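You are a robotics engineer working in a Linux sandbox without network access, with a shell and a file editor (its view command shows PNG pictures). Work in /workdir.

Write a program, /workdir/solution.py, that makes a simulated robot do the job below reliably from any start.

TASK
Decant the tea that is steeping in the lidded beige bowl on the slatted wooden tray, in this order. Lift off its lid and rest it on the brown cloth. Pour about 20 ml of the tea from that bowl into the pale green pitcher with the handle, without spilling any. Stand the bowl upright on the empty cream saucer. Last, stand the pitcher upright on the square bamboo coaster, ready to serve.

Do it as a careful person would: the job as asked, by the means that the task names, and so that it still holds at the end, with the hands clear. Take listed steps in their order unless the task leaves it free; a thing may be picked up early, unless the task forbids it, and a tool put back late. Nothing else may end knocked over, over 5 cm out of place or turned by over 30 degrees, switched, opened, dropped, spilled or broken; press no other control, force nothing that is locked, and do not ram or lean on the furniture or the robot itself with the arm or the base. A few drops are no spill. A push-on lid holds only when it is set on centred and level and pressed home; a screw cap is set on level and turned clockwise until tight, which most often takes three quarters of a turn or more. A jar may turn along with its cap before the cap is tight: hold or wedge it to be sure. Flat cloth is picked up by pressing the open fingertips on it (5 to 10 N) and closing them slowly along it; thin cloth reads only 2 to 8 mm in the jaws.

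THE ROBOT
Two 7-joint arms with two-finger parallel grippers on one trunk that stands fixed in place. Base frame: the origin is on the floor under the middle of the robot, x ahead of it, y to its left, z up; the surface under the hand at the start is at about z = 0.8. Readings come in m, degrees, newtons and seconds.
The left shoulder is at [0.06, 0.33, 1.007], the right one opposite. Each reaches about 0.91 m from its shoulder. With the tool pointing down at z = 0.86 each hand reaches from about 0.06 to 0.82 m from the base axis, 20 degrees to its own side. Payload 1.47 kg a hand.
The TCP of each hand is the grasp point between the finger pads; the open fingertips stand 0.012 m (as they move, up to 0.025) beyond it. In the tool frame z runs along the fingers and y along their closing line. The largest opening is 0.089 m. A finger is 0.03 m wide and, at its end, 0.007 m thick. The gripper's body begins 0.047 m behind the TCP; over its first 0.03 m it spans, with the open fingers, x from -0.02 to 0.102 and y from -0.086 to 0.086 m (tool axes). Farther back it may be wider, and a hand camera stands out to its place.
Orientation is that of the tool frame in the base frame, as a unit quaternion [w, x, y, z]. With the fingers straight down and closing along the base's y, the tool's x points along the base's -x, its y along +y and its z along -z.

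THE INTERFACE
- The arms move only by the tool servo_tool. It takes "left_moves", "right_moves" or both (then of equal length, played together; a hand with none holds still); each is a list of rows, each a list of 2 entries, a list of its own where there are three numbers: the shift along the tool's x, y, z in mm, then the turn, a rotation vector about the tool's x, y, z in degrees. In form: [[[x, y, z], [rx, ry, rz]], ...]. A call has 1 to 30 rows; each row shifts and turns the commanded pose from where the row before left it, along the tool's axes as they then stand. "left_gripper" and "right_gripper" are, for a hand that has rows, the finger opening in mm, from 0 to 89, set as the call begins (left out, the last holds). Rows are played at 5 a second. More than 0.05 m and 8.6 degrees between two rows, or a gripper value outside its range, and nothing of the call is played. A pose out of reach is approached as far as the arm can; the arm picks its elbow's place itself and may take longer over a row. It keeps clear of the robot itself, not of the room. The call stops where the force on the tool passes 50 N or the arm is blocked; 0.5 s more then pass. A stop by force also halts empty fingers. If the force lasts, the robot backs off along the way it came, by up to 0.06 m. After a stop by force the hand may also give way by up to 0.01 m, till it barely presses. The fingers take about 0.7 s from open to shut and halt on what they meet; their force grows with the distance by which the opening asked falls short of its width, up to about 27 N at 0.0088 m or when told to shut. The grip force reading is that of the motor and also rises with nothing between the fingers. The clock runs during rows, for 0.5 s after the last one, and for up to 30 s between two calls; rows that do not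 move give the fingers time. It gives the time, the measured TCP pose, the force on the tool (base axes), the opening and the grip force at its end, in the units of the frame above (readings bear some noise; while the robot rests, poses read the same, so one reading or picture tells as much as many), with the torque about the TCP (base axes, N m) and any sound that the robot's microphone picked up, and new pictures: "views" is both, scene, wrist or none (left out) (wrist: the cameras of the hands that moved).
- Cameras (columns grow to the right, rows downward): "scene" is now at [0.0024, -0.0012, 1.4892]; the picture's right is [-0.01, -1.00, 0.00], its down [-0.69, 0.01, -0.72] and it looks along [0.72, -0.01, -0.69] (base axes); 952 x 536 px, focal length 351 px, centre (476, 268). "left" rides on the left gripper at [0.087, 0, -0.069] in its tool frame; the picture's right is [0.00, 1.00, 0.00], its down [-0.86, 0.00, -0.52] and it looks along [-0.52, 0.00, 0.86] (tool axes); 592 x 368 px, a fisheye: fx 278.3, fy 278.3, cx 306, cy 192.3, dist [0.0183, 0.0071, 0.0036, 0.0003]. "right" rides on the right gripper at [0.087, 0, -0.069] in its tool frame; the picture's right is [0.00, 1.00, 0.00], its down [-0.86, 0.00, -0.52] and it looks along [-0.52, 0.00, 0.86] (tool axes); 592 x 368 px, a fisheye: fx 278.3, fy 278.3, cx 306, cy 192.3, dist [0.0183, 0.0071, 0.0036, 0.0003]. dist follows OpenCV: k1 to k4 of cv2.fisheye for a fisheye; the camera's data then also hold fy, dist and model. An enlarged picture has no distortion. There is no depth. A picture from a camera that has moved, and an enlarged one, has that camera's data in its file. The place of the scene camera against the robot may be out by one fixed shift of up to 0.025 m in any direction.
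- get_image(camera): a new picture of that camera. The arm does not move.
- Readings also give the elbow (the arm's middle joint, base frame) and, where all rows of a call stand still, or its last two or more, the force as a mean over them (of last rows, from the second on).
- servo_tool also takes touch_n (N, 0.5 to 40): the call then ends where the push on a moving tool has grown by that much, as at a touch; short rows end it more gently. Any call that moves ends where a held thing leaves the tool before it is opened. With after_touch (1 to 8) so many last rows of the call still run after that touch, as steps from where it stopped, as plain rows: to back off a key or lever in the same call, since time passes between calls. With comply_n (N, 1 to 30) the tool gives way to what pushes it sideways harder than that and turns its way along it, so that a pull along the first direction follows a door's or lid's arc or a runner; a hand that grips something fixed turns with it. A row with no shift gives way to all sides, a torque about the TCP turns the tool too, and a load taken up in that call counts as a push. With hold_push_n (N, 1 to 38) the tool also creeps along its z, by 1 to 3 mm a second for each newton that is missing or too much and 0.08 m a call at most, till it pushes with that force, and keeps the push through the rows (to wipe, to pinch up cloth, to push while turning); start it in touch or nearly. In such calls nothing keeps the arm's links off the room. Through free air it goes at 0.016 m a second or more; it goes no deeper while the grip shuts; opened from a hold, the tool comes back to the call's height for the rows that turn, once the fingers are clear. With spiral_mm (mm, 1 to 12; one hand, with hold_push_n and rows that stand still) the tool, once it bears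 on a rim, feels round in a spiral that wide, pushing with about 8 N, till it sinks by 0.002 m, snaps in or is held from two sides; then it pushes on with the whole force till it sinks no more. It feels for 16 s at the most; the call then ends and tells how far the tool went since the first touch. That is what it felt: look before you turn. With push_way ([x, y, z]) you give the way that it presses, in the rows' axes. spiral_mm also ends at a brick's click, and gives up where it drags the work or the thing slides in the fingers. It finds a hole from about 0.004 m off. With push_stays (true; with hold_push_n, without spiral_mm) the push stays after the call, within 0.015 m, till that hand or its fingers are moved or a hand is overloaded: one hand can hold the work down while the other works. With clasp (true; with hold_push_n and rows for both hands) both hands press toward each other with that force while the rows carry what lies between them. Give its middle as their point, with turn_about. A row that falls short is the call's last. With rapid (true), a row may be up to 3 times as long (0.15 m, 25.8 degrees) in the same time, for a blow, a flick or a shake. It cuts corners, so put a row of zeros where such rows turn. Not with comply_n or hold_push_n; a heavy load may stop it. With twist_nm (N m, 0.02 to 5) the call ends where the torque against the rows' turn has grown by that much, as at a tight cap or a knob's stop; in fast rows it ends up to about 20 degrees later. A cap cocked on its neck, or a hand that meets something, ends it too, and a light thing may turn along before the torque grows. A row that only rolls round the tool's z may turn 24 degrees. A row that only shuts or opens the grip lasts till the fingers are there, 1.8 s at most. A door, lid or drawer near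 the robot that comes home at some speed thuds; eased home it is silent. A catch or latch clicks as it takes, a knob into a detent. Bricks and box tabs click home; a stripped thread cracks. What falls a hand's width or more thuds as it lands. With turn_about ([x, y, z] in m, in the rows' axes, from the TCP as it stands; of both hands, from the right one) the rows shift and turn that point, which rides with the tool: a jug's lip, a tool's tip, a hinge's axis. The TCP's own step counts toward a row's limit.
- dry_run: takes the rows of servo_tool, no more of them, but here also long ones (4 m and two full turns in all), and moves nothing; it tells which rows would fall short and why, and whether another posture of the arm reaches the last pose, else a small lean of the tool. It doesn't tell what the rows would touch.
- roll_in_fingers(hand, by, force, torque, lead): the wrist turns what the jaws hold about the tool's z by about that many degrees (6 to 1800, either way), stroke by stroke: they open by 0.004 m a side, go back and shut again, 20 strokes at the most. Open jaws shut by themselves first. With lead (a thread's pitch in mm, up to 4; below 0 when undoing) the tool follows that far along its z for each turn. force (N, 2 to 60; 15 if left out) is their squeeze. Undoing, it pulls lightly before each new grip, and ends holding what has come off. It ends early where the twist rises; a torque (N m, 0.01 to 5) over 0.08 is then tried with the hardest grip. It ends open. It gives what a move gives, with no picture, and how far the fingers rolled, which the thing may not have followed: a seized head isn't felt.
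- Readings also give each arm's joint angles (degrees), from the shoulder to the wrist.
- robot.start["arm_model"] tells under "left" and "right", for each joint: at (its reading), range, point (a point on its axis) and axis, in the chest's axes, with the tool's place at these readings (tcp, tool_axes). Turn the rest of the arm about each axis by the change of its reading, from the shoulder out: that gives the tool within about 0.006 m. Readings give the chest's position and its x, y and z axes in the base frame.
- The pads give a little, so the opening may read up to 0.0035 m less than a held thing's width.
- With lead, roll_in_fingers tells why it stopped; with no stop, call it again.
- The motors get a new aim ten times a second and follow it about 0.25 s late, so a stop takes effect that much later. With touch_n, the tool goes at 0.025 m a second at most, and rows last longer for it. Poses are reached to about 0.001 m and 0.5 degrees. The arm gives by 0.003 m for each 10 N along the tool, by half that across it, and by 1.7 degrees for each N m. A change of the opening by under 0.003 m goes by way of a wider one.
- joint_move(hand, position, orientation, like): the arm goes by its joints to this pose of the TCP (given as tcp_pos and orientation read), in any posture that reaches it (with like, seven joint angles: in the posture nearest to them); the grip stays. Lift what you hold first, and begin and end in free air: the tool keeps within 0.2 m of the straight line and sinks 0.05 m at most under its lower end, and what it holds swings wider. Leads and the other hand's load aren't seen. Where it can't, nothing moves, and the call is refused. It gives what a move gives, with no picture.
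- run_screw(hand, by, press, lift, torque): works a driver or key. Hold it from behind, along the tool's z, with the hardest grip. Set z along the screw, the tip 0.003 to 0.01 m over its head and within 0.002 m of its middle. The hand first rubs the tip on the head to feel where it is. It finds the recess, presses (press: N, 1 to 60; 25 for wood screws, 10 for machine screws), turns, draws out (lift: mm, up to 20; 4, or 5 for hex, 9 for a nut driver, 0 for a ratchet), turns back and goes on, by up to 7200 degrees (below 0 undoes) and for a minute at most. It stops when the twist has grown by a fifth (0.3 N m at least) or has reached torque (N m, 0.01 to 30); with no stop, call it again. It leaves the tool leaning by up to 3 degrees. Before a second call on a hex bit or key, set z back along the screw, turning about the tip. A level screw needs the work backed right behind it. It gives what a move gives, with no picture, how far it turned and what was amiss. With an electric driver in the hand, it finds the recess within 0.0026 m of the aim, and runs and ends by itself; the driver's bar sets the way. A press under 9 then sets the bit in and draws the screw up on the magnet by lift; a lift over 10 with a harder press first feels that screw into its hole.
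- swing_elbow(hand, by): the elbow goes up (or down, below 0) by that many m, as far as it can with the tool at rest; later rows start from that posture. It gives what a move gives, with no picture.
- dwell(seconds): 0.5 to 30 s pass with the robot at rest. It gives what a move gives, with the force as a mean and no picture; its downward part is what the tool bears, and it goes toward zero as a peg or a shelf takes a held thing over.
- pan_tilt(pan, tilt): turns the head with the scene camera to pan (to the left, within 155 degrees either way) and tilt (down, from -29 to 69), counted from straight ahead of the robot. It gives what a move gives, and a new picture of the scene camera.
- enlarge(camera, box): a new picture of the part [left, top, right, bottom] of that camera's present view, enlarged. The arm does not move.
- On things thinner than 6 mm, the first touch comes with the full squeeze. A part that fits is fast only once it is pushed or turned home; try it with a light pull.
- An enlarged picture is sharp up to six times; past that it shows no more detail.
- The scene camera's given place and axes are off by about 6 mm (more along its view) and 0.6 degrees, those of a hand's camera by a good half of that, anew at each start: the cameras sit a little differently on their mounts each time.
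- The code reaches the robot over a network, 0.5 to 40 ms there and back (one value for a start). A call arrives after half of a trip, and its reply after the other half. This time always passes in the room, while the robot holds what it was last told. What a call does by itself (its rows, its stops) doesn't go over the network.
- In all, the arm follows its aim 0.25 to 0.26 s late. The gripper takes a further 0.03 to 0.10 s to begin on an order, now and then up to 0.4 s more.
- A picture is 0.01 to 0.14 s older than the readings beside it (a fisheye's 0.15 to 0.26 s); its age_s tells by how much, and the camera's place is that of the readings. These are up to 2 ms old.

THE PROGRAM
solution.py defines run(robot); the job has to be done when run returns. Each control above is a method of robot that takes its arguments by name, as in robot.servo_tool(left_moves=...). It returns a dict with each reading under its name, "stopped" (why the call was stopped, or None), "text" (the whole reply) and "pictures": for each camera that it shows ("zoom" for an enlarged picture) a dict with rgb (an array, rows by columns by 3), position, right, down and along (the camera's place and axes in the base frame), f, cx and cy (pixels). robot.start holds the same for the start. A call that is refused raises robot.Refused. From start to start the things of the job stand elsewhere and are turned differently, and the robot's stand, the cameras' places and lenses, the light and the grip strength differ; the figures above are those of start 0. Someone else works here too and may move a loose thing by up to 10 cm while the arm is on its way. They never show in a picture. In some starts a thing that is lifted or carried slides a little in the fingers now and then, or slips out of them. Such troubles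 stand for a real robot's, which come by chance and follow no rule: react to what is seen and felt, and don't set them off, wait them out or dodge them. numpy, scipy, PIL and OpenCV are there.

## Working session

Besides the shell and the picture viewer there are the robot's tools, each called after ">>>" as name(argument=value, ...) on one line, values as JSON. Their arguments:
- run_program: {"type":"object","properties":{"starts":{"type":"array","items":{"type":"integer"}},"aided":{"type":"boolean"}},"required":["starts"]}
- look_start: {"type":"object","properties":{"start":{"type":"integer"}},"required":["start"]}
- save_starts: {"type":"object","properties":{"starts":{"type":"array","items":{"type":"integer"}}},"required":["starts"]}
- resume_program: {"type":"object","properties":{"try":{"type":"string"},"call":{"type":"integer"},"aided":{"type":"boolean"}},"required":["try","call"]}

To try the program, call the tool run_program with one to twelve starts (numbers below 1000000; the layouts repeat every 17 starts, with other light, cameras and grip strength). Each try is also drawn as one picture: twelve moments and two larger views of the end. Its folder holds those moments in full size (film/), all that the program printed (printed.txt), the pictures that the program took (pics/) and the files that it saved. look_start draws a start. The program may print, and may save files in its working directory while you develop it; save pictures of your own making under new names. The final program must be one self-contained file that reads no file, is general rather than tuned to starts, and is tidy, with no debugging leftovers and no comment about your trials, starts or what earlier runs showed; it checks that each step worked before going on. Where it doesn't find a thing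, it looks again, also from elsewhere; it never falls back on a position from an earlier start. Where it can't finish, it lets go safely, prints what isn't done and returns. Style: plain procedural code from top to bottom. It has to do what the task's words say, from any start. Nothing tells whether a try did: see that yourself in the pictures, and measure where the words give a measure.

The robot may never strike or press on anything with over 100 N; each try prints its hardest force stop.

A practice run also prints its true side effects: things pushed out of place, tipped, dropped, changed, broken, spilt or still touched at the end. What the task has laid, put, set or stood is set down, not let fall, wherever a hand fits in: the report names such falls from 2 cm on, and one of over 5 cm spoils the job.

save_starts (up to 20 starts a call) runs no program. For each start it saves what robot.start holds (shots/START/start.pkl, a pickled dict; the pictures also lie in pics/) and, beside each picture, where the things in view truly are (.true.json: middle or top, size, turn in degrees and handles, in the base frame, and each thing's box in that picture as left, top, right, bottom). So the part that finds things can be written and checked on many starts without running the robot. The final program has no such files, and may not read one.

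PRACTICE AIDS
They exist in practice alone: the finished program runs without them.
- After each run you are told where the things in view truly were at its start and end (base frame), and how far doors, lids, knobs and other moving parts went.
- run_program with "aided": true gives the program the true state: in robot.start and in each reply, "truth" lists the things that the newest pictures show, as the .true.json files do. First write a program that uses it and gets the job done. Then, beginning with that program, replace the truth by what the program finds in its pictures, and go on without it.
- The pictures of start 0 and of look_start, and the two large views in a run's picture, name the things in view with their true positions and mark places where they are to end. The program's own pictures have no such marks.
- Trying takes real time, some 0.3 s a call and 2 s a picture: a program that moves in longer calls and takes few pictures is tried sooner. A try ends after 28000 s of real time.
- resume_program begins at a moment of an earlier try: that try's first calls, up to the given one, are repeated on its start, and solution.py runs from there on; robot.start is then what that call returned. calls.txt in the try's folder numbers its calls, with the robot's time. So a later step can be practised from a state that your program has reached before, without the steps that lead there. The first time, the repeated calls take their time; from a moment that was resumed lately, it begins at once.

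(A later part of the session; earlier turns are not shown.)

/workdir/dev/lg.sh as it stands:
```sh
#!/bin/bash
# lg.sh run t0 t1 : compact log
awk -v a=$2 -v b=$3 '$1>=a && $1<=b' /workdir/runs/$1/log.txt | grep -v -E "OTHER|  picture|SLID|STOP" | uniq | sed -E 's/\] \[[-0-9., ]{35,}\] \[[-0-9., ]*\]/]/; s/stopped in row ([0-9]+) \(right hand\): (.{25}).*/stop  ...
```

>>> run_program(starts=[0,1,2,3,4,5,6,8], aided=true)

```text
start 0: the program ran to its end; ended at 122 s after 63 calls; force stops 0; side effects: none; picture: runs/073_start0/film.png
truly, at the start (base frame, m): gaiwan lid middle [0.674, -0.177, 0.909], turned -90.0 degrees; tea cloth middle [0.563, 0.282, 0.803]; gaiwan bowl middle [0.674, -0.177, 0.878], turned -90.0 degrees; tea pitcher middle [0.37, -0.004, 0.837], turned 112.0 degrees; gaiwan saucer middle [0.756, -0.153, 0.857], turned -90.0 degrees; bamboo coaster middle [0.407, -0.232, 0.804], turned 33.0 degrees; tea cup middle [0.61, -0.005, 0.866], turned -90.0 degrees; third tassel lock tip middle [0.536, -0.176, 0.842], turned to 0.1 degrees (shut -80.0, open 80.0); second tassel lock tip middle [0.537, -0.169, 0.843], turned to 0.1 degrees (shut -80.0, open 80.0); fourth tassel lock tip middle [0.538, -0.184, 0.842], turned to 0.0 degrees (shut -80.0, open 80.0); fifth tassel lock tip middle [0.538, -0.191, 0.84], turned to 0.0 degrees (shut -80.0, open 80.0); first tassel lock tip middle [0.535, -0.161, 0.841], turned to 1.1 degrees (shut -80.0, open 80.0); fourth tassel lock middle [0.568, -0.187, 0.858], turned to -0.1 degrees (shut -80.0, open 80.0); third tassel lock middle [0.568, -0.182, 0.858], turned to -0.1 degrees (shut -80.0, open 80.0); fifth tassel lock middle [0.568, -0.191, 0.857], turned to -0.1 degrees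 (shut -80.0, open 80.0); second tassel lock middle [0.569, -0.178, 0.858], turned to -0.1 degrees (shut -80.0, open 80.0)
truly, at the end (base frame, m): gaiwan lid middle [0.674, -0.177, 0.909], turned -90.0 degrees; tea cloth middle [0.563, 0.282, 0.803]; gaiwan bowl middle [0.674, -0.177, 0.878], turned -90.0 degrees; tea pitcher middle [0.411, -0.228, 0.841], turned 96.0 degrees; gaiwan saucer middle [0.756, -0.153, 0.857], turned -90.0 degrees; bamboo coaster middle [0.407, -0.232, 0.804], turned 33.0 degrees; fifth tassel lock middle [0.568, -0.191, 0.857], turned to -0.1 degrees (shut -80.0, open 80.0); fourth tassel lock middle [0.568, -0.187, 0.858], turned to -0.1 degrees (shut -80.0, open 80.0); third tassel lock middle [0.568, -0.182, 0.858], turned to -0.1 degrees (shut -80.0, open 80.0); tea scale tare button middle [0.502, 0.515, 0.819], slid to -0.0 (shut 0.0, open 0.002); second tassel lock middle [0.569, -0.178, 0.858], turned to -0.1 degrees (shut -80.0, open 80.0); tassel middle [0.595, -0.189, 0.858], turned to 0.0 degrees (shut -70.0, open 70.0); first tassel lock middle [0.569, -0.173, 0.857], turned to -0.1 degrees (shut -80.0, open 80.0); fifth tassel lock tip middle [0.538, -0.191, 0.84], turned to 0.0 degrees (shut -80.0, open 80.0); fourth tassel lock tip middle [0.538, -0.184, 0.842], turned to 0.0 degrees (shut -80.0, open 80.0); tea spoon middle [0.56, 0.43, 0.807], turned -4.0 degrees
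truly, parts that move: third tassel lock tip turns from -80 (shut) to 80 (open) degrees: 0.1 at the start, 0.1 to 0.1 on the way, 0.1 at the end; second tassel lock tip turns from -80 (shut) to 80 (open) degrees: 0.1 at the start, 0.1 to 0.1 on the way, 0.1 at the end; fourth tassel lock tip turns from -80 (shut) to 80 (open) degrees: 0 at the start, 0 to 0 on the way, 0 at the end; fifth tassel lock tip turns from -80 (shut) to 80 (open) degrees: 0 at the start, 0 to 0 on the way, 0 at the end; first tassel lock tip turns from -80 (shut) to 80 (open) degrees: 1.1 at the start, 1.1 to 1.1 on the way, 1.1 at the end; fourth tassel lock turns from -80 (shut) to 80 (open) degrees: -0.1 at the start, -0.1 to -0.1 on the way, -0.1 at the end; third tassel lock turns from -80 (shut) to 80 (open) degrees: -0.1 at the start, -0.1 to -0.1 on the way, -0.1 at the end; fifth tassel lock turns from -80 (shut) to 80 (open) degrees: -0.1 at the start, -0.1 to -0.1 on the way, -0.1 at the end
62 INJECT 2 (2, 0.45)
63 SLID pitcher [16.0, 0.0, -3.0] [19.0, -7.0, 20.0] 6
63 hit True [0.3, 0.2, 0.3]
64 SLID pitcher [19.0, -7.0, 20.0] [20.0, -3.0, 20.0] 6
64 width 76.8 [0.3, 0.0, 1.0]
64 stand_pitcher: the pitcher has slid down or met something
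122 done

start 1: the program ran to its end; ended at 143 s after 77 calls; force stops 0; side effects: none; picture: runs/073_start1/film.png
truly, at the start (base frame, m): gaiwan lid middle [0.674, -0.177, 0.909], turned -90.0 degrees; tea cloth middle [0.563, 0.282, 0.803]; gaiwan bowl middle [0.674, -0.177, 0.878], turned -90.0 degrees; tea pitcher middle [0.406, 0.113, 0.837], turned 78.0 degrees; gaiwan saucer middle [0.768, -0.155, 0.857], turned -11.0 degrees; bamboo coaster middle [0.235, -0.218, 0.804], turned 5.0 degrees; tea cup middle [0.61, -0.005, 0.866], turned -90.0 degrees; third tassel lock tip middle [0.536, -0.176, 0.842], turned to 0.1 degrees (shut -80.0, open 80.0); second tassel lock tip middle [0.537, -0.169, 0.843], turned to 0.1 degrees (shut -80.0, open 80.0); first tassel lock tip middle [0.535, -0.161, 0.841], turned to 1.1 degrees (shut -80.0, open 80.0); fourth tassel lock tip middle [0.538, -0.184, 0.842], turned to 0.0 degrees (shut -80.0, open 80.0); third tassel lock middle [0.568, -0.182, 0.858], turned to -0.1 degrees (shut -80.0, open 80.0); second tassel lock middle [0.569, -0.178, 0.858], turned to -0.1 degrees (shut -80.0, open 80.0); fifth tassel lock tip middle [0.538, -0.191, 0.84], turned to 0.0 degrees (shut -80.0, open 80.0); fifth tassel lock middle [0.568, -0.191, 0.857], turned to -0.1 degrees (shut -80.0, open 80.0); first tassel lock middle [0.569, -0.173, 0.857], turned to -0.1 degrees (shut -80.0, open 80.0)
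truly, at the end (base frame, m): gaiwan lid middle [0.674, -0.177, 0.909], turned -90.0 degrees; tea cloth middle [0.563, 0.282, 0.803]; gaiwan bowl middle [0.674, -0.177, 0.878], turned -90.0 degrees; tea pitcher middle [0.216, -0.202, 0.841], turned 135.0 degrees; gaiwan saucer middle [0.768, -0.155, 0.857], turned -11.0 degrees; bamboo coaster middle [0.235, -0.219, 0.804], turned 4.0 degrees; fifth tassel lock middle [0.568, -0.191, 0.857], turned to -0.1 degrees (shut -80.0, open 80.0); fourth tassel lock middle [0.568, -0.187, 0.858], turned to -0.1 degrees (shut -80.0, open 80.0); third tassel lock middle [0.568, -0.182, 0.858], turned to -0.1 degrees (shut -80.0, open 80.0); tea scale tare button middle [0.502, 0.515, 0.819], slid to -0.0 (shut 0.0, open 0.002); second tassel lock middle [0.569, -0.178, 0.858], turned to -0.1 degrees (shut -80.0, open 80.0); tassel middle [0.595, -0.189, 0.858], turned to 0.0 degrees (shut -70.0, open 70.0); first tassel lock middle [0.569, -0.173, 0.857], turned to -0.1 degrees (shut -80.0, open 80.0); fifth tassel lock tip middle [0.538, -0.191, 0.84], turned to 0.0 degrees (shut -80.0, open 80.0); fourth tassel lock tip middle [0.538, -0.184, 0.842], turned to 0.0 degrees (shut -80.0, open 80.0); tea spoon middle [0.56, 0.43, 0.807], turned -4.0 degrees
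truly, parts that move: third tassel lock tip turns from -80 (shut) to 80 (open) degrees: 0.1 at the start, 0.1 to 0.1 on the way, 0.1 at the end; second tassel lock tip turns from -80 (shut) to 80 (open) degrees: 0.1 at the start, 0.1 to 0.1 on the way, 0.1 at the end; first tassel lock tip turns from -80 (shut) to 80 (open) degrees: 1.1 at the start, 1.1 to 1.1 on the way, 1.1 at the end; fourth tassel lock tip turns from -80 (shut) to 80 (open) degrees: 0 at the start, 0 to 0 on the way, 0 at the end; third tassel lock turns from -80 (shut) to 80 (open) degrees: -0.1 at the start, -0.1 to -0.1 on the way, -0.1 at the end; second tassel lock turns from -80 (shut) to 80 (open) degrees: -0.1 at the start, -0.1 to -0.1 on the way, -0.1 at the end; fifth tassel lock tip turns from -80 (shut) to 80 (open) degrees: 0 at the start, 0 to 0 on the way, 0 at the end; fifth tassel lock turns from -80 (shut) to 80 (open) degrees: -0.1 at the start, -0.1 to -0.1 on the way, -0.1 at the end
61 INJECT 1 (1, 0.7)
62 SLID pitcher [13.0, -1.0, -2.0] [7.0, 3.0, 17.0] 5
62 hit True [1.1, 0.0, 0.3]
63 width 78.10000000000001 [0.1, -0.1, 3.4]
63 stand_pitcher: the pitcher has slid down or met something
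71 MOVED pitcher [0.28, -0.217, 0.845] [0.289, -0.212, 0.843] 16
91 stand_pitcher: the fingers met something on their way to the pitcher
143 done

start 2: the program ran to its end; ended at 122 s after 62 calls; force stops 0; side effects: none; picture: runs/073_start2/film.png
truly, at the start (base frame, m): gaiwan lid middle [0.674, -0.177, 0.909], turned -90.0 degrees; tea cloth middle [0.563, 0.282, 0.803]; gaiwan bowl middle [0.674, -0.177, 0.878], turned -90.0 degrees; tea pitcher middle [0.258, 0.004, 0.837], turned 138.0 degrees; gaiwan saucer middle [0.756, -0.153, 0.857], turned -90.0 degrees; bamboo coaster middle [0.442, -0.126, 0.804], turned 131.0 degrees; third tassel lock tip middle [0.536, -0.176, 0.842], turned to 0.1 degrees (shut -80.0, open 80.0); second tassel lock tip middle [0.537, -0.169, 0.843], turned to 0.1 degrees (shut -80.0, open 80.0); first tassel lock tip middle [0.535, -0.161, 0.841], turned to 1.1 degrees (shut -80.0, open 80.0); fourth tassel lock tip middle [0.538, -0.184, 0.842], turned to 0.0 degrees (shut -80.0, open 80.0); fifth tassel lock tip middle [0.538, -0.191, 0.84], turned to 0.0 degrees (shut -80.0, open 80.0); third tassel lock middle [0.568, -0.182, 0.858], turned to -0.1 degrees (shut -80.0, open 80.0); fourth tassel lock middle [0.568, -0.187, 0.858], turned to -0.1 degrees (shut -80.0, open 80.0); second tassel lock middle [0.569, -0.178, 0.858], turned to -0.1 degrees (shut -80.0, open 80.0); fifth tassel lock middle [0.568, -0.191, 0.857], turned to -0.1 degrees (shut -80.0, open 80.0); first tassel lock middle [0.569, -0.173, 0.857], turned to -0.1 degrees (shut -80.0, open 80.0)
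truly, at the end (base frame, m): gaiwan lid middle [0.674, -0.177, 0.909], turned -90.0 degrees; tea cloth middle [0.563, 0.282, 0.803]; gaiwan bowl middle [0.674, -0.177, 0.878], turned -90.0 degrees; tea pitcher middle [0.421, -0.119, 0.841], turned 140.0 degrees; gaiwan saucer middle [0.756, -0.153, 0.857], turned -90.0 degrees; bamboo coaster middle [0.435, -0.13, 0.804], turned 130.0 degrees; fifth tassel lock middle [0.568, -0.191, 0.857], turned to -0.1 degrees (shut -80.0, open 80.0); fourth tassel lock middle [0.568, -0.187, 0.858], turned to -0.1 degrees (shut -80.0, open 80.0); third tassel lock middle [0.568, -0.182, 0.858], turned to -0.1 degrees (shut -80.0, open 80.0); tea scale tare button middle [0.502, 0.515, 0.819], slid to -0.0 (shut 0.0, open 0.002); second tassel lock middle [0.569, -0.178, 0.858], turned to -0.1 degrees (shut -80.0, open 80.0); tassel middle [0.595, -0.189, 0.858], turned to 0.0 degrees (shut -70.0, open 70.0); first tassel lock middle [0.569, -0.173, 0.857], turned to -0.1 degrees (shut -80.0, open 80.0); fifth tassel lock tip middle [0.538, -0.191, 0.84], turned to 0.0 degrees (shut -80.0, open 80.0); fourth tassel lock tip middle [0.538, -0.184, 0.842], turned to 0.0 degrees (shut -80.0, open 80.0); tea spoon middle [0.56, 0.43, 0.807], turned -4.0 degrees
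truly, parts that move: third tassel lock tip turns from -80 (shut) to 80 (open) degrees: 0.1 at the start, 0.1 to 0.1 on the way, 0.1 at the end; second tassel lock tip turns from -80 (shut) to 80 (open) degrees: 0.1 at the start, 0.1 to 0.1 on the way, 0.1 at the end; first tassel lock tip turns from -80 (shut) to 80 (open) degrees: 1.1 at the start, 1.1 to 1.1 on the way, 1.1 at the end; fourth tassel lock tip turns from -80 (shut) to 80 (open) degrees: 0 at the start, 0 to 0 on the way, 0 at the end; fifth tassel lock tip turns from -80 (shut) to 80 (open) degrees: 0 at the start, 0 to 0 on the way, 0 at the end; third tassel lock turns from -80 (shut) to 80 (open) degrees: -0.1 at the start, -0.1 to -0.1 on the way, -0.1 at the end; fourth tassel lock turns from -80 (shut) to 80 (open) degrees: -0.1 at the start, -0.1 to -0.1 on the way, -0.1 at the end; second tassel lock turns from -80 (shut) to 80 (open) degrees: -0.1 at the start, -0.1 to -0.1 on the way, -0.1 at the end
58 INJECT 1 (1, 0.7)
59 SLID pitcher [14.0, -4.0, -2.0] [16.0, 2.0, 20.0] 0
59 hit True [0.3, -0.4, -0.2]
61 SLID pitcher [16.0, 2.0, 20.0] [17.0, -2.0, 21.0] 0
62 width 76.39999999999999 [1.4, 0.2, 2.4]
62 stand_pitcher: the pitcher has slid down or met something
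63 MOVED coaster [0.439, -0.127, 0.804] [0.436, -0.129, 0.804] 0
122 done

start 3: the program ran to its end; ended at 183 s after 107 calls; force stops 0; side effects: none; picture: runs/073_start3/film.png
truly, at the start (base frame, m): gaiwan lid middle [0.674, -0.177, 0.909], turned -90.0 degrees; tea cloth middle [0.563, 0.282, 0.803]; gaiwan bowl middle [0.674, -0.177, 0.878], turned -90.0 degrees; tea pitcher middle [0.404, 0.03, 0.837], turned -91.0 degrees; gaiwan saucer middle [0.756, -0.153, 0.857], turned -90.0 degrees; bamboo coaster middle [0.469, -0.311, 0.804], turned -2.0 degrees; tea cup middle [0.61, -0.005, 0.866], turned -90.0 degrees; third tassel lock tip middle [0.536, -0.176, 0.842], turned to 0.1 degrees (shut -80.0, open 80.0); second tassel lock tip middle [0.537, -0.169, 0.843], turned to 0.1 degrees (shut -80.0, open 80.0); fourth tassel lock tip middle [0.538, -0.184, 0.842], turned to 0.0 degrees (shut -80.0, open 80.0); fifth tassel lock tip middle [0.538, -0.191, 0.84], turned to 0.0 degrees (shut -80.0, open 80.0); first tassel lock tip middle [0.535, -0.161, 0.841], turned to 1.1 degrees (shut -80.0, open 80.0); third tassel lock middle [0.568, -0.182, 0.858], turned to -0.1 degrees (shut -80.0, open 80.0); fifth tassel lock middle [0.568, -0.191, 0.857], turned to -0.1 degrees (shut -80.0, open 80.0); second tassel lock middle [0.569, -0.178, 0.858], turned to -0.1 degrees (shut -80.0, open 80.0); first tassel lock middle [0.569, -0.173, 0.857], turned to -0.1 degrees (shut -80.0, open 80.0)
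truly, at the end (base frame, m): gaiwan lid middle [0.674, -0.177, 0.909], turned -90.0 degrees; tea cloth middle [0.563, 0.282, 0.803]; gaiwan bowl middle [0.674, -0.177, 0.878], turned -90.0 degrees; tea pitcher middle [0.462, -0.256, 0.843], turned -91.0 degrees; gaiwan saucer middle [0.756, -0.153, 0.857], turned -90.0 degrees; bamboo coaster middle [0.469, -0.312, 0.804], turned -2.0 degrees; fifth tassel lock middle [0.568, -0.191, 0.857], turned to -0.1 degrees (shut -80.0, open 80.0); fourth tassel lock middle [0.568, -0.187, 0.858], turned to -0.1 degrees (shut -80.0, open 80.0); third tassel lock middle [0.568, -0.182, 0.858], turned to -0.1 degrees (shut -80.0, open 80.0); tea scale tare button middle [0.502, 0.515, 0.819], slid to -0.0 (shut 0.0, open 0.002); second tassel lock middle [0.569, -0.178, 0.858], turned to -0.1 degrees (shut -80.0, open 80.0); tassel middle [0.595, -0.189, 0.858], turned to 0.0 degrees (shut -70.0, open 70.0); first tassel lock middle [0.569, -0.173, 0.857], turned to -0.1 degrees (shut -80.0, open 80.0); fifth tassel lock tip middle [0.538, -0.191, 0.84], turned to 0.0 degrees (shut -80.0, open 80.0); fourth tassel lock tip middle [0.538, -0.184, 0.842], turned to 0.0 degrees (shut -80.0, open 80.0); tea spoon middle [0.56, 0.43, 0.807], turned -4.0 degrees
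truly, parts that move: third tassel lock tip turns from -80 (shut) to 80 (open) degrees: 0.1 at the start, 0.1 to 0.1 on the way, 0.1 at the end; second tassel lock tip turns from -80 (shut) to 80 (open) degrees: 0.1 at the start, 0.1 to 0.1 on the way, 0.1 at the end; fourth tassel lock tip turns from -80 (shut) to 80 (open) degrees: 0 at the start, 0 to 0 on the way, 0 at the end; fifth tassel lock tip turns from -80 (shut) to 80 (open) degrees: 0 at the start, 0 to 0 on the way, 0 at the end; first tassel lock tip turns from -80 (shut) to 80 (open) degrees: 1.1 at the start, 1.1 to 1.1 on the way, 1.1 at the end; third tassel lock turns from -80 (shut) to 80 (open) degrees: -0.1 at the start, -0.1 to -0.1 on the way, -0.1 at the end; fifth tassel lock turns from -80 (shut) to 80 (open) degrees: -0.1 at the start, -0.1 to -0.1 on the way, -0.1 at the end; second tassel lock turns from -80 (shut) to 80 (open) degrees: -0.1 at the start, -0.1 to -0.1 on the way, -0.1 at the end
47 SLID pitcher [-15.0, 1.0, -4.0] [-10.0, 2.0, 8.0] 0
47 stand_pitcher: the pitcher has slid down or met something
93 INJECT 1 (1, 0.3)
94 SLID pitcher [-13.0, 1.0, 0.0] [-6.0, -2.0, 19.0] 11
94 hit True [0.5, 1.4, 0.2]
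96 width 76.1 [0.1, -1.2, 0.0]
96 stand_pitcher: the pitcher has slid down or met something
102 SLID pitcher [-6.0, 0.0, 19.0] [-6.0, 0.0, 24.0] 11
122 stand_pitcher: the pitcher has been moved
139 stand_pitcher: the pitcher has been moved
157 stand_pitcher: the pitcher has been moved
175 stand_pitcher: the pitcher has been moved
183 Not done

start 4: the program ran to its end; ended at 172 s after 101 calls; force stops 0; side effects: none; picture: runs/073_start4/film.png
truly, at the start (base frame, m): gaiwan lid middle [0.674, -0.227, 0.909], turned -90.0 degrees; tea cloth middle [0.563, 0.232, 0.803]; gaiwan bowl middle [0.674, -0.227, 0.878], turned -90.0 degrees; tea pitcher middle [0.291, 0.133, 0.837], turned -107.0 degrees; gaiwan saucer middle [0.756, -0.203, 0.857], turned -90.0 degrees; bamboo coaster middle [0.426, -0.178, 0.804], turned 30.0 degrees; tea cup middle [0.61, -0.055, 0.866], turned -90.0 degrees
truly, at the end (base frame, m): gaiwan lid middle [0.674, -0.227, 0.909], turned -90.0 degrees; tea cloth middle [0.563, 0.232, 0.803]; gaiwan bowl middle [0.674, -0.227, 0.878], turned -90.0 degrees; tea pitcher middle [0.446, -0.213, 0.846], turned -73.0 degrees; gaiwan saucer middle [0.756, -0.203, 0.857], turned -90.0 degrees; bamboo coaster middle [0.426, -0.178, 0.804], turned 30.0 degrees; fifth tassel lock middle [0.568, -0.241, 0.857], turned to -0.1 degrees (shut -80.0, open 80.0); fourth tassel lock middle [0.568, -0.237, 0.858], turned to -0.1 degrees (shut -80.0, open 80.0); third tassel lock middle [0.568, -0.232, 0.858], turned to -0.1 degrees (shut -80.0, open 80.0); second tassel lock middle [0.569, -0.228, 0.858], turned to -0.1 degrees (shut -80.0, open 80.0); tassel middle [0.595, -0.239, 0.858], turned to 0.0 degrees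 (shut -70.0, open 70.0); first tassel lock middle [0.569, -0.223, 0.857], turned to -0.1 degrees (shut -80.0, open 80.0); fifth tassel lock tip middle [0.538, -0.241, 0.84], turned to 0.0 degrees (shut -80.0, open 80.0); tea scale tare button middle [0.502, 0.465, 0.819], slid to -0.0 (shut 0.0, open 0.002); fourth tassel lock tip middle [0.538, -0.234, 0.842], turned to 0.0 degrees (shut -80.0, open 80.0); third tassel lock tip middle [0.536, -0.226, 0.842], turned to 0.1 degrees (shut -80.0, open 80.0)
truly, parts that move: tea scale tare button slides from 0 (shut) to 2 (open) mm: -0 at the start, -0 to -0 on the way, -0 at the end; fifth tassel lock turns from -80 (shut) to 80 (open) degrees: -0.1 at the start, -0.1 to -0.1 on the way, -0.1 at the end; fourth tassel lock turns from -80 (shut) to 80 (open) degrees: -0.1 at the start, -0.1 to -0.1 on the way, -0.1 at the end; third tassel lock turns from -80 (shut) to 80 (open) degrees: -0.1 at the start, -0.1 to -0.1 on the way, -0.1 at the end; second tassel lock turns from -80 (shut) to 80 (open) degrees: -0.1 at the start, -0.1 to -0.1 on the way, -0.1 at the end; tassel turns from -70 (shut) to 70 (open) degrees: 0 at the start, 0 to 0 on the way, 0 at the end; first tassel lock turns from -80 (shut) to 80 (open) degrees: -0.1 at the start, -0.1 to -0.1 on the way, -0.1 at the end; fifth tassel lock tip turns from -80 (shut) to 80 (open) degrees: 0 at the start, 0 to 0 on the way, 0 at the end
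70 INJECT 2 (2, 0.45)
71 SLID pitcher [-16.0, 0.0, -2.0] [-8.0, 1.0, 16.0] 7
71 hit True [0.0, -0.4, 0.7]
72 width 77.60000000000001 [-0.3, -0.3, 0.6]
72 stand_pitcher: the pitcher has slid down or met something
94 stand_pitcher: the pitcher has been moved
112 stand_pitcher: the pitcher has been moved
129 stand_pitcher: the pitcher has been moved
147 stand_pitcher: the pitcher has been moved
164 stand_pitcher: the pitcher has been moved
172 Not done

start 5: the program ran to its end; ended at 181 s after 97 calls; force stops 0; side effects: none; picture: runs/073_start5/film.png
truly, at the start (base frame, m): gaiwan lid middle [0.674, -0.177, 0.909], turned -90.0 degrees; tea cloth middle [0.563, 0.282, 0.803]; gaiwan bowl middle [0.674, -0.177, 0.878], turned -90.0 degrees; tea pitcher middle [0.458, -0.267, 0.837], turned 177.0 degrees; gaiwan saucer middle [0.756, -0.153, 0.857], turned -90.0 degrees; bamboo coaster middle [0.273, -0.329, 0.804], turned -156.0 degrees; tea cup middle [0.61, -0.005, 0.866], turned -90.0 degrees; fifth tassel lock tip middle [0.538, -0.191, 0.84], turned to 0.0 degrees (shut -80.0, open 80.0); fourth tassel lock tip middle [0.538, -0.184, 0.842], turned to 0.0 degrees (shut -80.0, open 80.0); third tassel lock tip middle [0.536, -0.176, 0.842], turned to 0.1 degrees (shut -80.0, open 80.0); fifth tassel lock middle [0.568, -0.191, 0.857], turned to -0.1 degrees (shut -80.0, open 80.0); second tassel lock tip middle [0.537, -0.169, 0.843], turned to 0.1 degrees (shut -80.0, open 80.0); fourth tassel lock middle [0.568, -0.187, 0.858], turned to -0.1 degrees (shut -80.0, open 80.0); third tassel lock middle [0.568, -0.182, 0.858], turned to -0.1 degrees (shut -80.0, open 80.0); first tassel lock tip middle [0.535, -0.161, 0.841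], turned to 1.1 degrees (shut -80.0, open 80.0); second tassel lock middle [0.569, -0.178, 0.858], turned to -0.1 degrees (shut -80.0, open 80.0)
truly, at the end (base frame, m): gaiwan lid middle [0.674, -0.177, 0.909], turned -90.0 degrees; tea cloth middle [0.563, 0.282, 0.803]; gaiwan bowl middle [0.674, -0.177, 0.878], turned -90.0 degrees; tea pitcher middle [0.276, -0.29, 0.845], turned 99.0 degrees; gaiwan saucer middle [0.756, -0.153, 0.857], turned -90.0 degrees; bamboo coaster middle [0.274, -0.328, 0.804], turned -156.0 degrees; fifth tassel lock middle [0.568, -0.191, 0.857], turned to -0.1 degrees (shut -80.0, open 80.0); fourth tassel lock middle [0.568, -0.187, 0.858], turned to -0.1 degrees (shut -80.0, open 80.0); third tassel lock middle [0.568, -0.182, 0.858], turned to -0.1 degrees (shut -80.0, open 80.0); tea scale tare button middle [0.502, 0.515, 0.819], slid to -0.0 (shut 0.0, open 0.002); second tassel lock middle [0.569, -0.178, 0.858], turned to -0.1 degrees (shut -80.0, open 80.0); tassel middle [0.595, -0.189, 0.858], turned to 0.0 degrees (shut -70.0, open 70.0); first tassel lock middle [0.569, -0.173, 0.857], turned to -0.1 degrees (shut -80.0, open 80.0); fifth tassel lock tip middle [0.538, -0.191, 0.84], turned to 0.0 degrees (shut -80.0, open 80.0); fourth tassel lock tip middle [0.538, -0.184, 0.842], turned to 0.0 degrees (shut -80.0, open 80.0); tea spoon middle [0.56, 0.43, 0.807], turned -4.0 degrees
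truly, parts that move: fifth tassel lock tip turns from -80 (shut) to 80 (open) degrees: 0 at the start, 0 to 0 on the way, 0 at the end; fourth tassel lock tip turns from -80 (shut) to 80 (open) degrees: 0 at the start, 0 to 0 on the way, 0 at the end; third tassel lock tip turns from -80 (shut) to 80 (open) degrees: 0.1 at the start, 0.1 to 0.1 on the way, 0.1 at the end; fifth tassel lock turns from -80 (shut) to 80 (open) degrees: -0.1 at the start, -0.1 to -0.1 on the way, -0.1 at the end; second tassel lock tip turns from -80 (shut) to 80 (open) degrees: 0.1 at the start, 0.1 to 0.1 on the way, 0.1 at the end; fourth tassel lock turns from -80 (shut) to 80 (open) degrees: -0.1 at the start, -0.1 to -0.1 on the way, -0.1 at the end; third tassel lock turns from -80 (shut) to 80 (open) degrees: -0.1 at the start, -0.1 to -0.1 on the way, -0.1 at the end; first tassel lock tip turns from -80 (shut) to 80 (open) degrees: 1.1 at the start, 1.1 to 1.1 on the way, 1.1 at the end
58 INJECT 2 (2, 0.45)
59 SLID pitcher [-14.0, 0.0, -2.0] [-7.0, 1.0, 15.0] 6
59 hit True [0.0, 0.2, -0.9]
60 width 78.2 [0.8, -0.2, -0.6]
60 stand_pitcher: the pitcher has slid down or met something
84 stand_pitcher: the pitcher has been moved
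90 let_go: the right hand fell short of its aim
106 stand_pitcher: the pitcher has been moved
128 stand_pitcher: the pitcher has been moved
133 let_go: the right hand fell short of its aim
149 stand_pitcher: the pitcher has been moved
171 stand_pitcher: the pitcher has been moved
176 let_go: the right hand fell short of its aim
181 Not done

start 6: the program ran to its end; ended at 165 s after 88 calls; force stops 0; side effects: none; picture: runs/073_start6/film.png
truly, at the start (base frame, m): gaiwan lid middle [0.675, -0.076, 0.909], turned -90.0 degrees; tea cloth middle [0.563, 0.382, 0.803]; gaiwan bowl middle [0.674, -0.076, 0.878], turned -90.0 degrees; tea pitcher middle [0.267, -0.052, 0.837], turned -176.0 degrees; gaiwan saucer middle [0.78, -0.053, 0.857], turned -6.0 degrees; bamboo coaster middle [0.272, -0.198, 0.804], turned -57.0 degrees; third tassel lock tip middle [0.536, -0.076, 0.842], turned to 0.1 degrees (shut -80.0, open 80.0); fifth tassel lock tip middle [0.538, -0.091, 0.84], turned to 0.0 degrees (shut -80.0, open 80.0); fourth tassel lock tip middle [0.539, -0.083, 0.842], turned to 0.0 degrees (shut -80.0, open 80.0); second tassel lock tip middle [0.537, -0.069, 0.843], turned to 0.1 degrees (shut -80.0, open 80.0); fourth tassel lock middle [0.568, -0.087, 0.858], turned to -0.1 degrees (shut -80.0, open 80.0); fifth tassel lock middle [0.568, -0.091, 0.857], turned to -0.1 degrees (shut -80.0, open 80.0); first tassel lock tip middle [0.535, -0.061, 0.841], turned to 1.1 degrees (shut -80.0, open 80.0); third tassel lock middle [0.568, -0.082, 0.858], turned to -0.1 degrees (shut -80.0, open 80.0); first tassel lock middle [0.569, -0.073, 0.857], turned to -0.1 degrees (shut -80.0, open 80.0); tassel middle [0.595, -0.089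, 0.858], turned to 0.0 degrees (shut -70.0, open 70.0)
truly, at the end (base frame, m): gaiwan lid middle [0.675, -0.076, 0.909], turned -90.0 degrees; tea cloth middle [0.563, 0.382, 0.803]; gaiwan bowl middle [0.674, -0.076, 0.878], turned -90.0 degrees; tea pitcher middle [0.264, -0.193, 0.841], turned 147.0 degrees; gaiwan saucer middle [0.78, -0.053, 0.857], turned -6.0 degrees; bamboo coaster middle [0.272, -0.198, 0.804], turned -58.0 degrees; yellow paper sheet middle [0.585, -0.42, 0.8]; burgundy satin cord middle [0.592, -0.428, 0.802]
truly, parts that move: third tassel lock tip turns from -80 (shut) to 80 (open) degrees: 0.1 at the start, 0.1 to 0.1 on the way, 0.1 at the end; fifth tassel lock tip turns from -80 (shut) to 80 (open) degrees: 0 at the start, 0 to 0 on the way, 0 at the end; fourth tassel lock tip turns from -80 (shut) to 80 (open) degrees: 0 at the start, 0 to 0 on the way, 0 at the end; second tassel lock tip turns from -80 (shut) to 80 (open) degrees: 0.1 at the start, 0.1 to 0.1 on the way, 0.1 at the end; fourth tassel lock turns from -80 (shut) to 80 (open) degrees: -0.1 at the start, -0.1 to -0.1 on the way, -0.1 at the end; fifth tassel lock turns from -80 (shut) to 80 (open) degrees: -0.1 at the start, -0.1 to -0.1 on the way, -0.1 at the end; first tassel lock tip turns from -80 (shut) to 80 (open) degrees: 1.1 at the start, 1.1 to 1.1 on the way, 1.1 at the end; third tassel lock turns from -80 (shut) to 80 (open) degrees: -0.1 at the start, -0.1 to -0.1 on the way, -0.1 at the end
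53 INJECT 1 (1, 0.7)
54 SLID pitcher [-14.0, 0.0, -2.0] [-20.0, -3.0, 25.0] 12
54 hit True [0.5, -0.2, 0.9]
56 width 75.39999999999999 [1.1, 1.2, 0.5]
56 stand_pitcher: the pitcher has slid down or met something
116 stand_pitcher: the pitcher is not in the middle of the coaster
165 done

start 8: the program ran to its end; ended at 124 s after 65 calls; force stops 0; side effects: none; picture: runs/073_start8/film.png
truly, at the start (base frame, m): gaiwan lid middle [0.724, -0.227, 0.909], turned -90.0 degrees; tea cloth middle [0.613, 0.232, 0.803]; gaiwan bowl middle [0.724, -0.227, 0.878], turned -90.0 degrees; tea pitcher middle [0.34, -0.031, 0.837], turned 138.0 degrees; gaiwan saucer middle [0.806, -0.203, 0.857], turned -90.0 degrees; bamboo coaster middle [0.438, -0.292, 0.804], turned 92.0 degrees; third tassel lock tip middle [0.586, -0.226, 0.842], turned to 0.1 degrees (shut -80.0, open 80.0); fifth tassel lock tip middle [0.588, -0.241, 0.84], turned to 0.0 degrees (shut -80.0, open 80.0); fourth tassel lock tip middle [0.588, -0.234, 0.842], turned to 0.0 degrees (shut -80.0, open 80.0); second tassel lock tip middle [0.587, -0.219, 0.843], turned to 0.1 degrees (shut -80.0, open 80.0); first tassel lock tip middle [0.585, -0.211, 0.841], turned to 1.1 degrees (shut -80.0, open 80.0); fourth tassel lock middle [0.618, -0.237, 0.858], turned to -0.1 degrees (shut -80.0, open 80.0); fifth tassel lock middle [0.618, -0.241, 0.857], turned to -0.1 degrees (shut -80.0, open 80.0); third tassel lock middle [0.618, -0.232, 0.858], turned to -0.1 degrees (shut -80.0, open 80.0); first tassel lock middle [0.619, -0.223, 0.857], turned to -0.1 degrees (shut -80.0, open 80.0); tassel middle [0.645, -0.239, 0.858], turned to 0.0 degrees (shut -70.0, open 70.0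)
truly, at the end (base frame, m): gaiwan lid middle [0.724, -0.227, 0.909], turned -90.0 degrees; tea cloth middle [0.613, 0.232, 0.803]; gaiwan bowl middle [0.724, -0.227, 0.878], turned -90.0 degrees; tea pitcher middle [0.44, -0.29, 0.841], turned 91.0 degrees; gaiwan saucer middle [0.806, -0.203, 0.857], turned -90.0 degrees; bamboo coaster middle [0.439, -0.304, 0.804], turned 93.0 degrees; fifth tassel lock middle [0.618, -0.241, 0.857], turned to -0.1 degrees (shut -80.0, open 80.0); fourth tassel lock middle [0.618, -0.237, 0.858], turned to -0.1 degrees (shut -80.0, open 80.0); third tassel lock middle [0.618, -0.232, 0.858], turned to -0.1 degrees (shut -80.0, open 80.0); tea scale tare button middle [0.552, 0.465, 0.819], slid to -0.0 (shut 0.0, open 0.002); second tassel lock middle [0.619, -0.228, 0.858], turned to -0.1 degrees (shut -80.0, open 80.0); fifth tassel lock tip middle [0.588, -0.241, 0.84], turned to 0.0 degrees (shut -80.0, open 80.0); fourth tassel lock tip middle [0.588, -0.234, 0.842], turned to 0.0 degrees (shut -80.0, open 80.0); first tassel lock middle [0.619, -0.223, 0.857], turned to -0.1 degrees (shut -80.0, open 80.0); third tassel lock tip middle [0.586, -0.226, 0.842], turned to 0.1 degrees (shut -80.0, open 80.0); tassel middle [0.645, -0.239, 0.858], turned to 0.0 degrees (shut -70.0, open 70.0)
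truly, parts that move: third tassel lock tip turns from -80 (shut) to 80 (open) degrees: 0.1 at the start, 0.1 to 0.1 on the way, 0.1 at the end; fifth tassel lock tip turns from -80 (shut) to 80 (open) degrees: 0 at the start, 0 to 0 on the way, 0 at the end; fourth tassel lock tip turns from -80 (shut) to 80 (open) degrees: 0 at the start, 0 to 0 on the way, 0 at the end; second tassel lock tip turns from -80 (shut) to 80 (open) degrees: 0.1 at the start, 0.1 to 0.1 on the way, 0.1 at the end; first tassel lock tip turns from -80 (shut) to 80 (open) degrees: 1.1 at the start, 1.1 to 1.1 on the way, 1.1 at the end; fourth tassel lock turns from -80 (shut) to 80 (open) degrees: -0.1 at the start, -0.1 to -0.1 on the way, -0.1 at the end; fifth tassel lock turns from -80 (shut) to 80 (open) degrees: -0.1 at the start, -0.1 to -0.1 on the way, -0.1 at the end; third tassel lock turns from -80 (shut) to 80 (open) degrees: -0.1 at the start, -0.1 to -0.1 on the way, -0.1 at the end
56 INJECT 1 (1, 0.7)
57 SLID pitcher [-11.0, -6.0, -1.0] [-10.0, -4.0, 25.0] 1
57 MOVED coaster [0.438, -0.292, 0.804] [0.439, -0.304, 0.804] 0
57 hit True [0.0, -0.5, 0.4]
59 width 74.89999999999999 [-0.4, -1.0, 0.2]
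59 stand_pitcher: the pitcher has slid down or met something
124 done
```

```bash
cd /workdir; for s in 3 4 5 1 6; do echo == $s; awk '/INJECT/{f=1} f' runs/073_start$s/log.txt | grep -E "find pitcher|now at|MOVED|handle|stand_pitcher:|let_go:" | head -14 | cut -c1-170; done; cat dev/pv.py; ls runs/073_start4/*.pkl | tail -14
```

```text
== 3
96.3 stand_pitcher: the pitcher has slid down or met something
103.7      now at pitcher [0.462, -0.256, 0.843] 10
115.3    find pitcher [462.6, -235.5, 873.0] score 0.97 err [0.3, 7.0]
116.8    find pitcher [462.5, -235.9, 873.0] score 0.97 err [0.3, 6.6]
116.8    handle 266.0 -91.0
122.3    find pitcher [460.4, -248.5, 873.0] score 0.61 err [-1.8, -6.0]
122.3 stand_pitcher: the pitcher has been moved
133.1    find pitcher [462.3, -235.5, 873.0] score 0.94 err [0.1, 7.0]
133.1    handle 266.0 -91.0
138.7    find pitcher [461.1, -248.0, 873.0] score 0.59 err [-1.2, -5.5]
138.7 stand_pitcher: the pitcher has been moved
151.2    find pitcher [462.5, -235.2, 873.0] score 0.94 err [0.2, 7.3]
151.2    handle 266.0 -91.0
156.9    find pitcher [460.9, -248.4, 873.0] score 0.59 err [-1.4, -5.9]
== 4
72.2 stand_pitcher: the pitcher has slid down or met something
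76.1      now at pitcher [0.446, -0.213, 0.846] 7
88.4    find pitcher [438.8, -195.8, 873.0] score 0.93 err [-3.2, 4.3]
88.4    handle 286.0 -73.0
94.1    find pitcher [442.0, -207.6, 873.0] score 0.55 err [-0.1, -7.5]
94.1 stand_pitcher: the pitcher has been moved
105.9    find pitcher [440.3, -195.5, 873.0] score 0.93 err [-1.8, 4.5]
105.9    handle 284.0 -73.0
111.6    find pitcher [440.9, -209.1, 873.0] score 0.54 err [-1.1, -9.0]
111.6 stand_pitcher: the pitcher has been moved
123.4    find pitcher [439.1, -195.8, 873.0] score 0.94 err [-3.0, 4.3]
123.4    handle 288.0 -73.0
129.1    find pitcher [441.7, -207.8, 873.0] score 0.56 err [-0.3, -7.7]
129.1 stand_pitcher: the pitcher has been moved
== 5
60.3 stand_pitcher: the pitcher has slid down or met something
64.2      now at pitcher [0.276, -0.29, 0.845] 6
78.4    find pitcher [279.8, -306.6, 873.0] score 0.93 err [1.7, -3.3]
78.4    handle 98.0 99.0
84.2    find pitcher [273.7, -294.7, 873.0] score 0.60 err [-4.4, 8.6]
84.2 stand_pitcher: the pitcher has been moved
89.6 let_go: the right hand fell short of its aim
99.9    find pitcher [280.1, -306.6, 873.0] score 0.94 err [2.0, -3.2]
99.9    handle 98.0 99.0
105.7    find pitcher [272.1, -295.5, 873.0] score 0.57 err [-6.0, 7.9]
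105.7 stand_pitcher: the pitcher has been moved
121.8    find pitcher [279.3, -306.9, 873.0] score 0.96 err [1.1, -3.6]
121.8    handle 98.0 99.0
127.5    find pitcher [273.1, -294.7, 873.0] score 0.58 err [-5.0, 8.6]
== 1
62.9 stand_pitcher: the pitcher has slid down or met something
66.7      now at pitcher [0.278, -0.217, 0.845] 4
70.7 MOVED pitcher [0.28, -0.217, 0.845] [0.289, -0.212, 0.843] 16
78.9    find pitcher [303.5, -225.6, 873.0] score 0.68 err [11.2, -0.5]
80.5    find pitcher [301.8, -225.5, 873.0] score 0.92 err [9.6, -0.4]
80.5    handle 108.0 104.0
86.0    find pitcher [298.9, -234.4, 873.0] score 0.52 err [6.7, -9.3]
91.1 stand_pitcher: the fingers met something on their way to the pitcher
102.9    find pitcher [303.6, -225.5, 873.0] score 0.92 err [8.1, 0.5]
102.9    handle 110.0 105.0
108.6    find pitcher [299.9, -234.9, 873.0] score 0.54 err [4.4, -8.9]
133.4      now at pitcher [0.218, -0.2, 0.843] 5
139.1    find pitcher [225.7, -213.0, 877.0] score 0.94 err [0.1, -1.4]
== 6
56.0 stand_pitcher: the pitcher has slid down or met something
64.2      now at pitcher [0.253, -0.116, 0.838] 12
77.0    find pitcher [256.2, -123.1, 873.0] score 1.00 err [-2.5, 5.1]
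77.0    handle 114.0 115.0
82.8    find pitcher [255.1, -122.1, 873.0] score 0.51 err [-3.7, 6.1]
110.3      now at pitcher [0.274, -0.195, 0.842] 5
116.3    find pitcher [279.5, -204.9, 877.0] score 0.79 err [-1.2, 1.8]
116.3 stand_pitcher: the pitcher is not in the middle of the coaster
126.3    find pitcher [279.2, -204.8, 877.0] score 0.95 err [-1.6, 1.9]
126.3    handle 118.0 120.0
131.8    find pitcher [278.8, -205.4, 877.0] score 0.52 err [-2.0, 1.3]
154.6      now at pitcher [0.264, -0.193, 0.841] 0
160.5    find pitcher [276.5, -201.2, 877.0] score 0.88 err [1.2, -0.8]
# montage of logged pictures: pv.py cols width files...
import sys,pickle,cv2,numpy as np
cols,w=int(sys.argv[1]),int(sys.argv[2]); ims=[]
for f in sys.argv[3:]:
    z=pickle.load(open(f,'rb')); im=cv2.imdecode(z['rgb'],1)[...,::-1].copy()
    im=cv2.resize(im,(w,int(im.shape[0]*w/im.shape[1])),interpolation=cv2.INTER_AREA)
    cv2.putText(im,f.split('_start')[-1][:-4],(4,14),0,0.45,(0,255,255),1); ims.append(im)
h=max(i.shape[0] for i in ims); ims=[np.pad(i,((0,h-i.shape[0]),(0,0),(0,0))) for i in ims]
while len(ims)%cols: ims.append(ims[0]*0)
cv2.imwrite('/workdir/dev/m.png',np.vstack([np.hstack(ims[i:i+cols]) for i in range(0,len(ims),cols)]))
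runs/073_start4/09_stand_pitcher.pkl
runs/073_start4/10_stand_pitcher.pkl
runs/073_start4/11_stand_pitcher.pkl
runs/073_start4/12_stand_pitcher.pkl
runs/073_start4/13_stand_pitcher.pkl
runs/073_start4/14_stand_pitcher.pkl
runs/073_start4/15_stand_pitcher.pkl
runs/073_start4/16_stand_pitcher.pkl
runs/073_start4/17_stand_pitcher.pkl
runs/073_start4/18_stand_pitcher.pkl
runs/073_start4/19_stand_pitcher.pkl
runs/073_start4/20_stand_pitcher.pkl
runs/073_start4/21_stand_pitcher.pkl
runs/073_start4/22_stand_pitcher.pkl
```

```bash
cd /workdir; grep -h -E "SLID pitcher|pitcher is not in the fingers|STOP stand_pitcher" runs/0[3-6]*/log.txt | cut -c1-160 | head -40; grep -l "SLID pitcher" runs/*/log.txt; grep -l "===== stand_pitcher" runs/*/log.txt | wc -l; dev/lg.sh 073_start5 84 92 | cut -c1-220
```

```text
159.9 SLID pitcher [-13.0, -1.0, -2.0] [-1.0, 3.0, 12.0] 3
162.0 SLID pitcher [-14.0, 0.0, -2.0] [9.0, -1.0, 14.0] 1
165.4 SLID pitcher [9.0, -1.0, 14.0] [11.0, 0.0, 15.0] 5
174.4 SLID pitcher [-12.0, 2.0, -2.0] [-13.0, 3.0, 1.0] 5
159.9 SLID pitcher [-15.0, 1.0, -2.0] [-8.0, 3.0, 12.0] 6
161.4 SLID pitcher [-9.0, 0.0, 10.0] [2.0, 3.0, 14.0] 0
170.6 SLID pitcher [-14.0, 0.0, -1.0] [-14.0, 2.0, 1.0] 2
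runs/017_start34/log.txt
runs/020_start39/log.txt
runs/020_start44/log.txt
runs/021_start43/log.txt
runs/026_start54/log.txt
runs/026_start55/log.txt
runs/026_start61/log.txt
runs/035_start56/log.txt
runs/038_start67/log.txt
runs/044_start63/log.txt
runs/052_start215/log.txt
runs/055_start56/log.txt
runs/055_start67/log.txt
runs/072_start215/log.txt
runs/073_start0/log.txt
runs/073_start1/log.txt
runs/073_start2/log.txt
runs/073_start3/log.txt
runs/073_start4/log.txt
runs/073_start5/log.txt
runs/073_start6/log.txt
runs/073_start8/log.txt
98

84.2 stand_pitcher/sight r [279.8, -305.6, 912.4] 0.0889 0.0  
84.2    find pitcher [273.7, -294.7, 873] score 0.60 err [-4.4, 8.6]
84.2 stand_pitcher: the pitcher has been moved
84.2 ===== let_go
85.3 let_go/draw_back/set_fingers r [280.9, -305.6, 914] 0.0889 0.0  
88.1 let_go/draw_back/shift r [280.8, -306.1, 984.3] 0.0889 0.0  
89.6 let_go/park/rise/shift r [281, -307.7, 1022.9] 0.0889 0.1  
89.6 let_go: the right hand fell short of its aim
89.6 ===== let_go
```

```bash
cd /workdir; for d in runs/072* runs/06[15]*; do grep -A40 "===== stand_pitcher" $d/log.txt 2>/dev/null | grep "find pitcher" | awk '{printf "%s %s%s | ", $8,$10,$11}'; echo; done | head -30; python dev/pv.py 3 592 runs/073_start4/{13,14,10}_stand_pitcher.pkl runs/073_start6/{12,13}_stand_pitcher.pkl runs/072_start43/28_stand_pitcher.pkl
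```

```text
0.95 [0.2,0.1] | 0.80 [-1.2,0.8] | 0.72 [-0.4,0.5] | 
0.96 [-0.2,-0.5] | 0.74 [-0.3,-1.6] | 0.64 [0.1,-1.5] | 
0.96 [-0.4,-0.7] | 0.77 [-0.4,-2.2] | 0.72 [-0.6,-1.4] | 
0.96 [0.2,-0.4] | 0.79 [-1.0,-0.1] | 0.77 [0.5,-0.1] | 
0.95 [0.1,0.5] | 0.78 [0.5,-0.9] | 0.71 [-0.3,0.5] | 
0.99 [0.6,1.2] | 0.83 [0.7,1.1] | 0.73 [-0.3,0.0] | 
0.97 [0.4,-0.6] | 0.71 [0.0,-0.6] | 0.66 [-0.2,-1.4] | 
0.89 [0.1,0.9] | 0.84 [-0.2,1.2] | 0.72 [-0.9,1.1] | 
0.96 [0.9,-1.2] | 0.73 [1.1,-1.2] | 0.68 [0.3,-1.7] | 
0.96 [-0.5,2.3] | 0.79 [0.7,0.9] | 0.75 [-0.4,0.9] | 

0.95 [0.3,1.1] | 0.83 [0.3,0.9] | 0.75 [0.2,0.5] | 
0.94 [2.0,-0.2] | 0.77 [1.0,-0.4] | 0.74 [0.0,-0.5] | 
```

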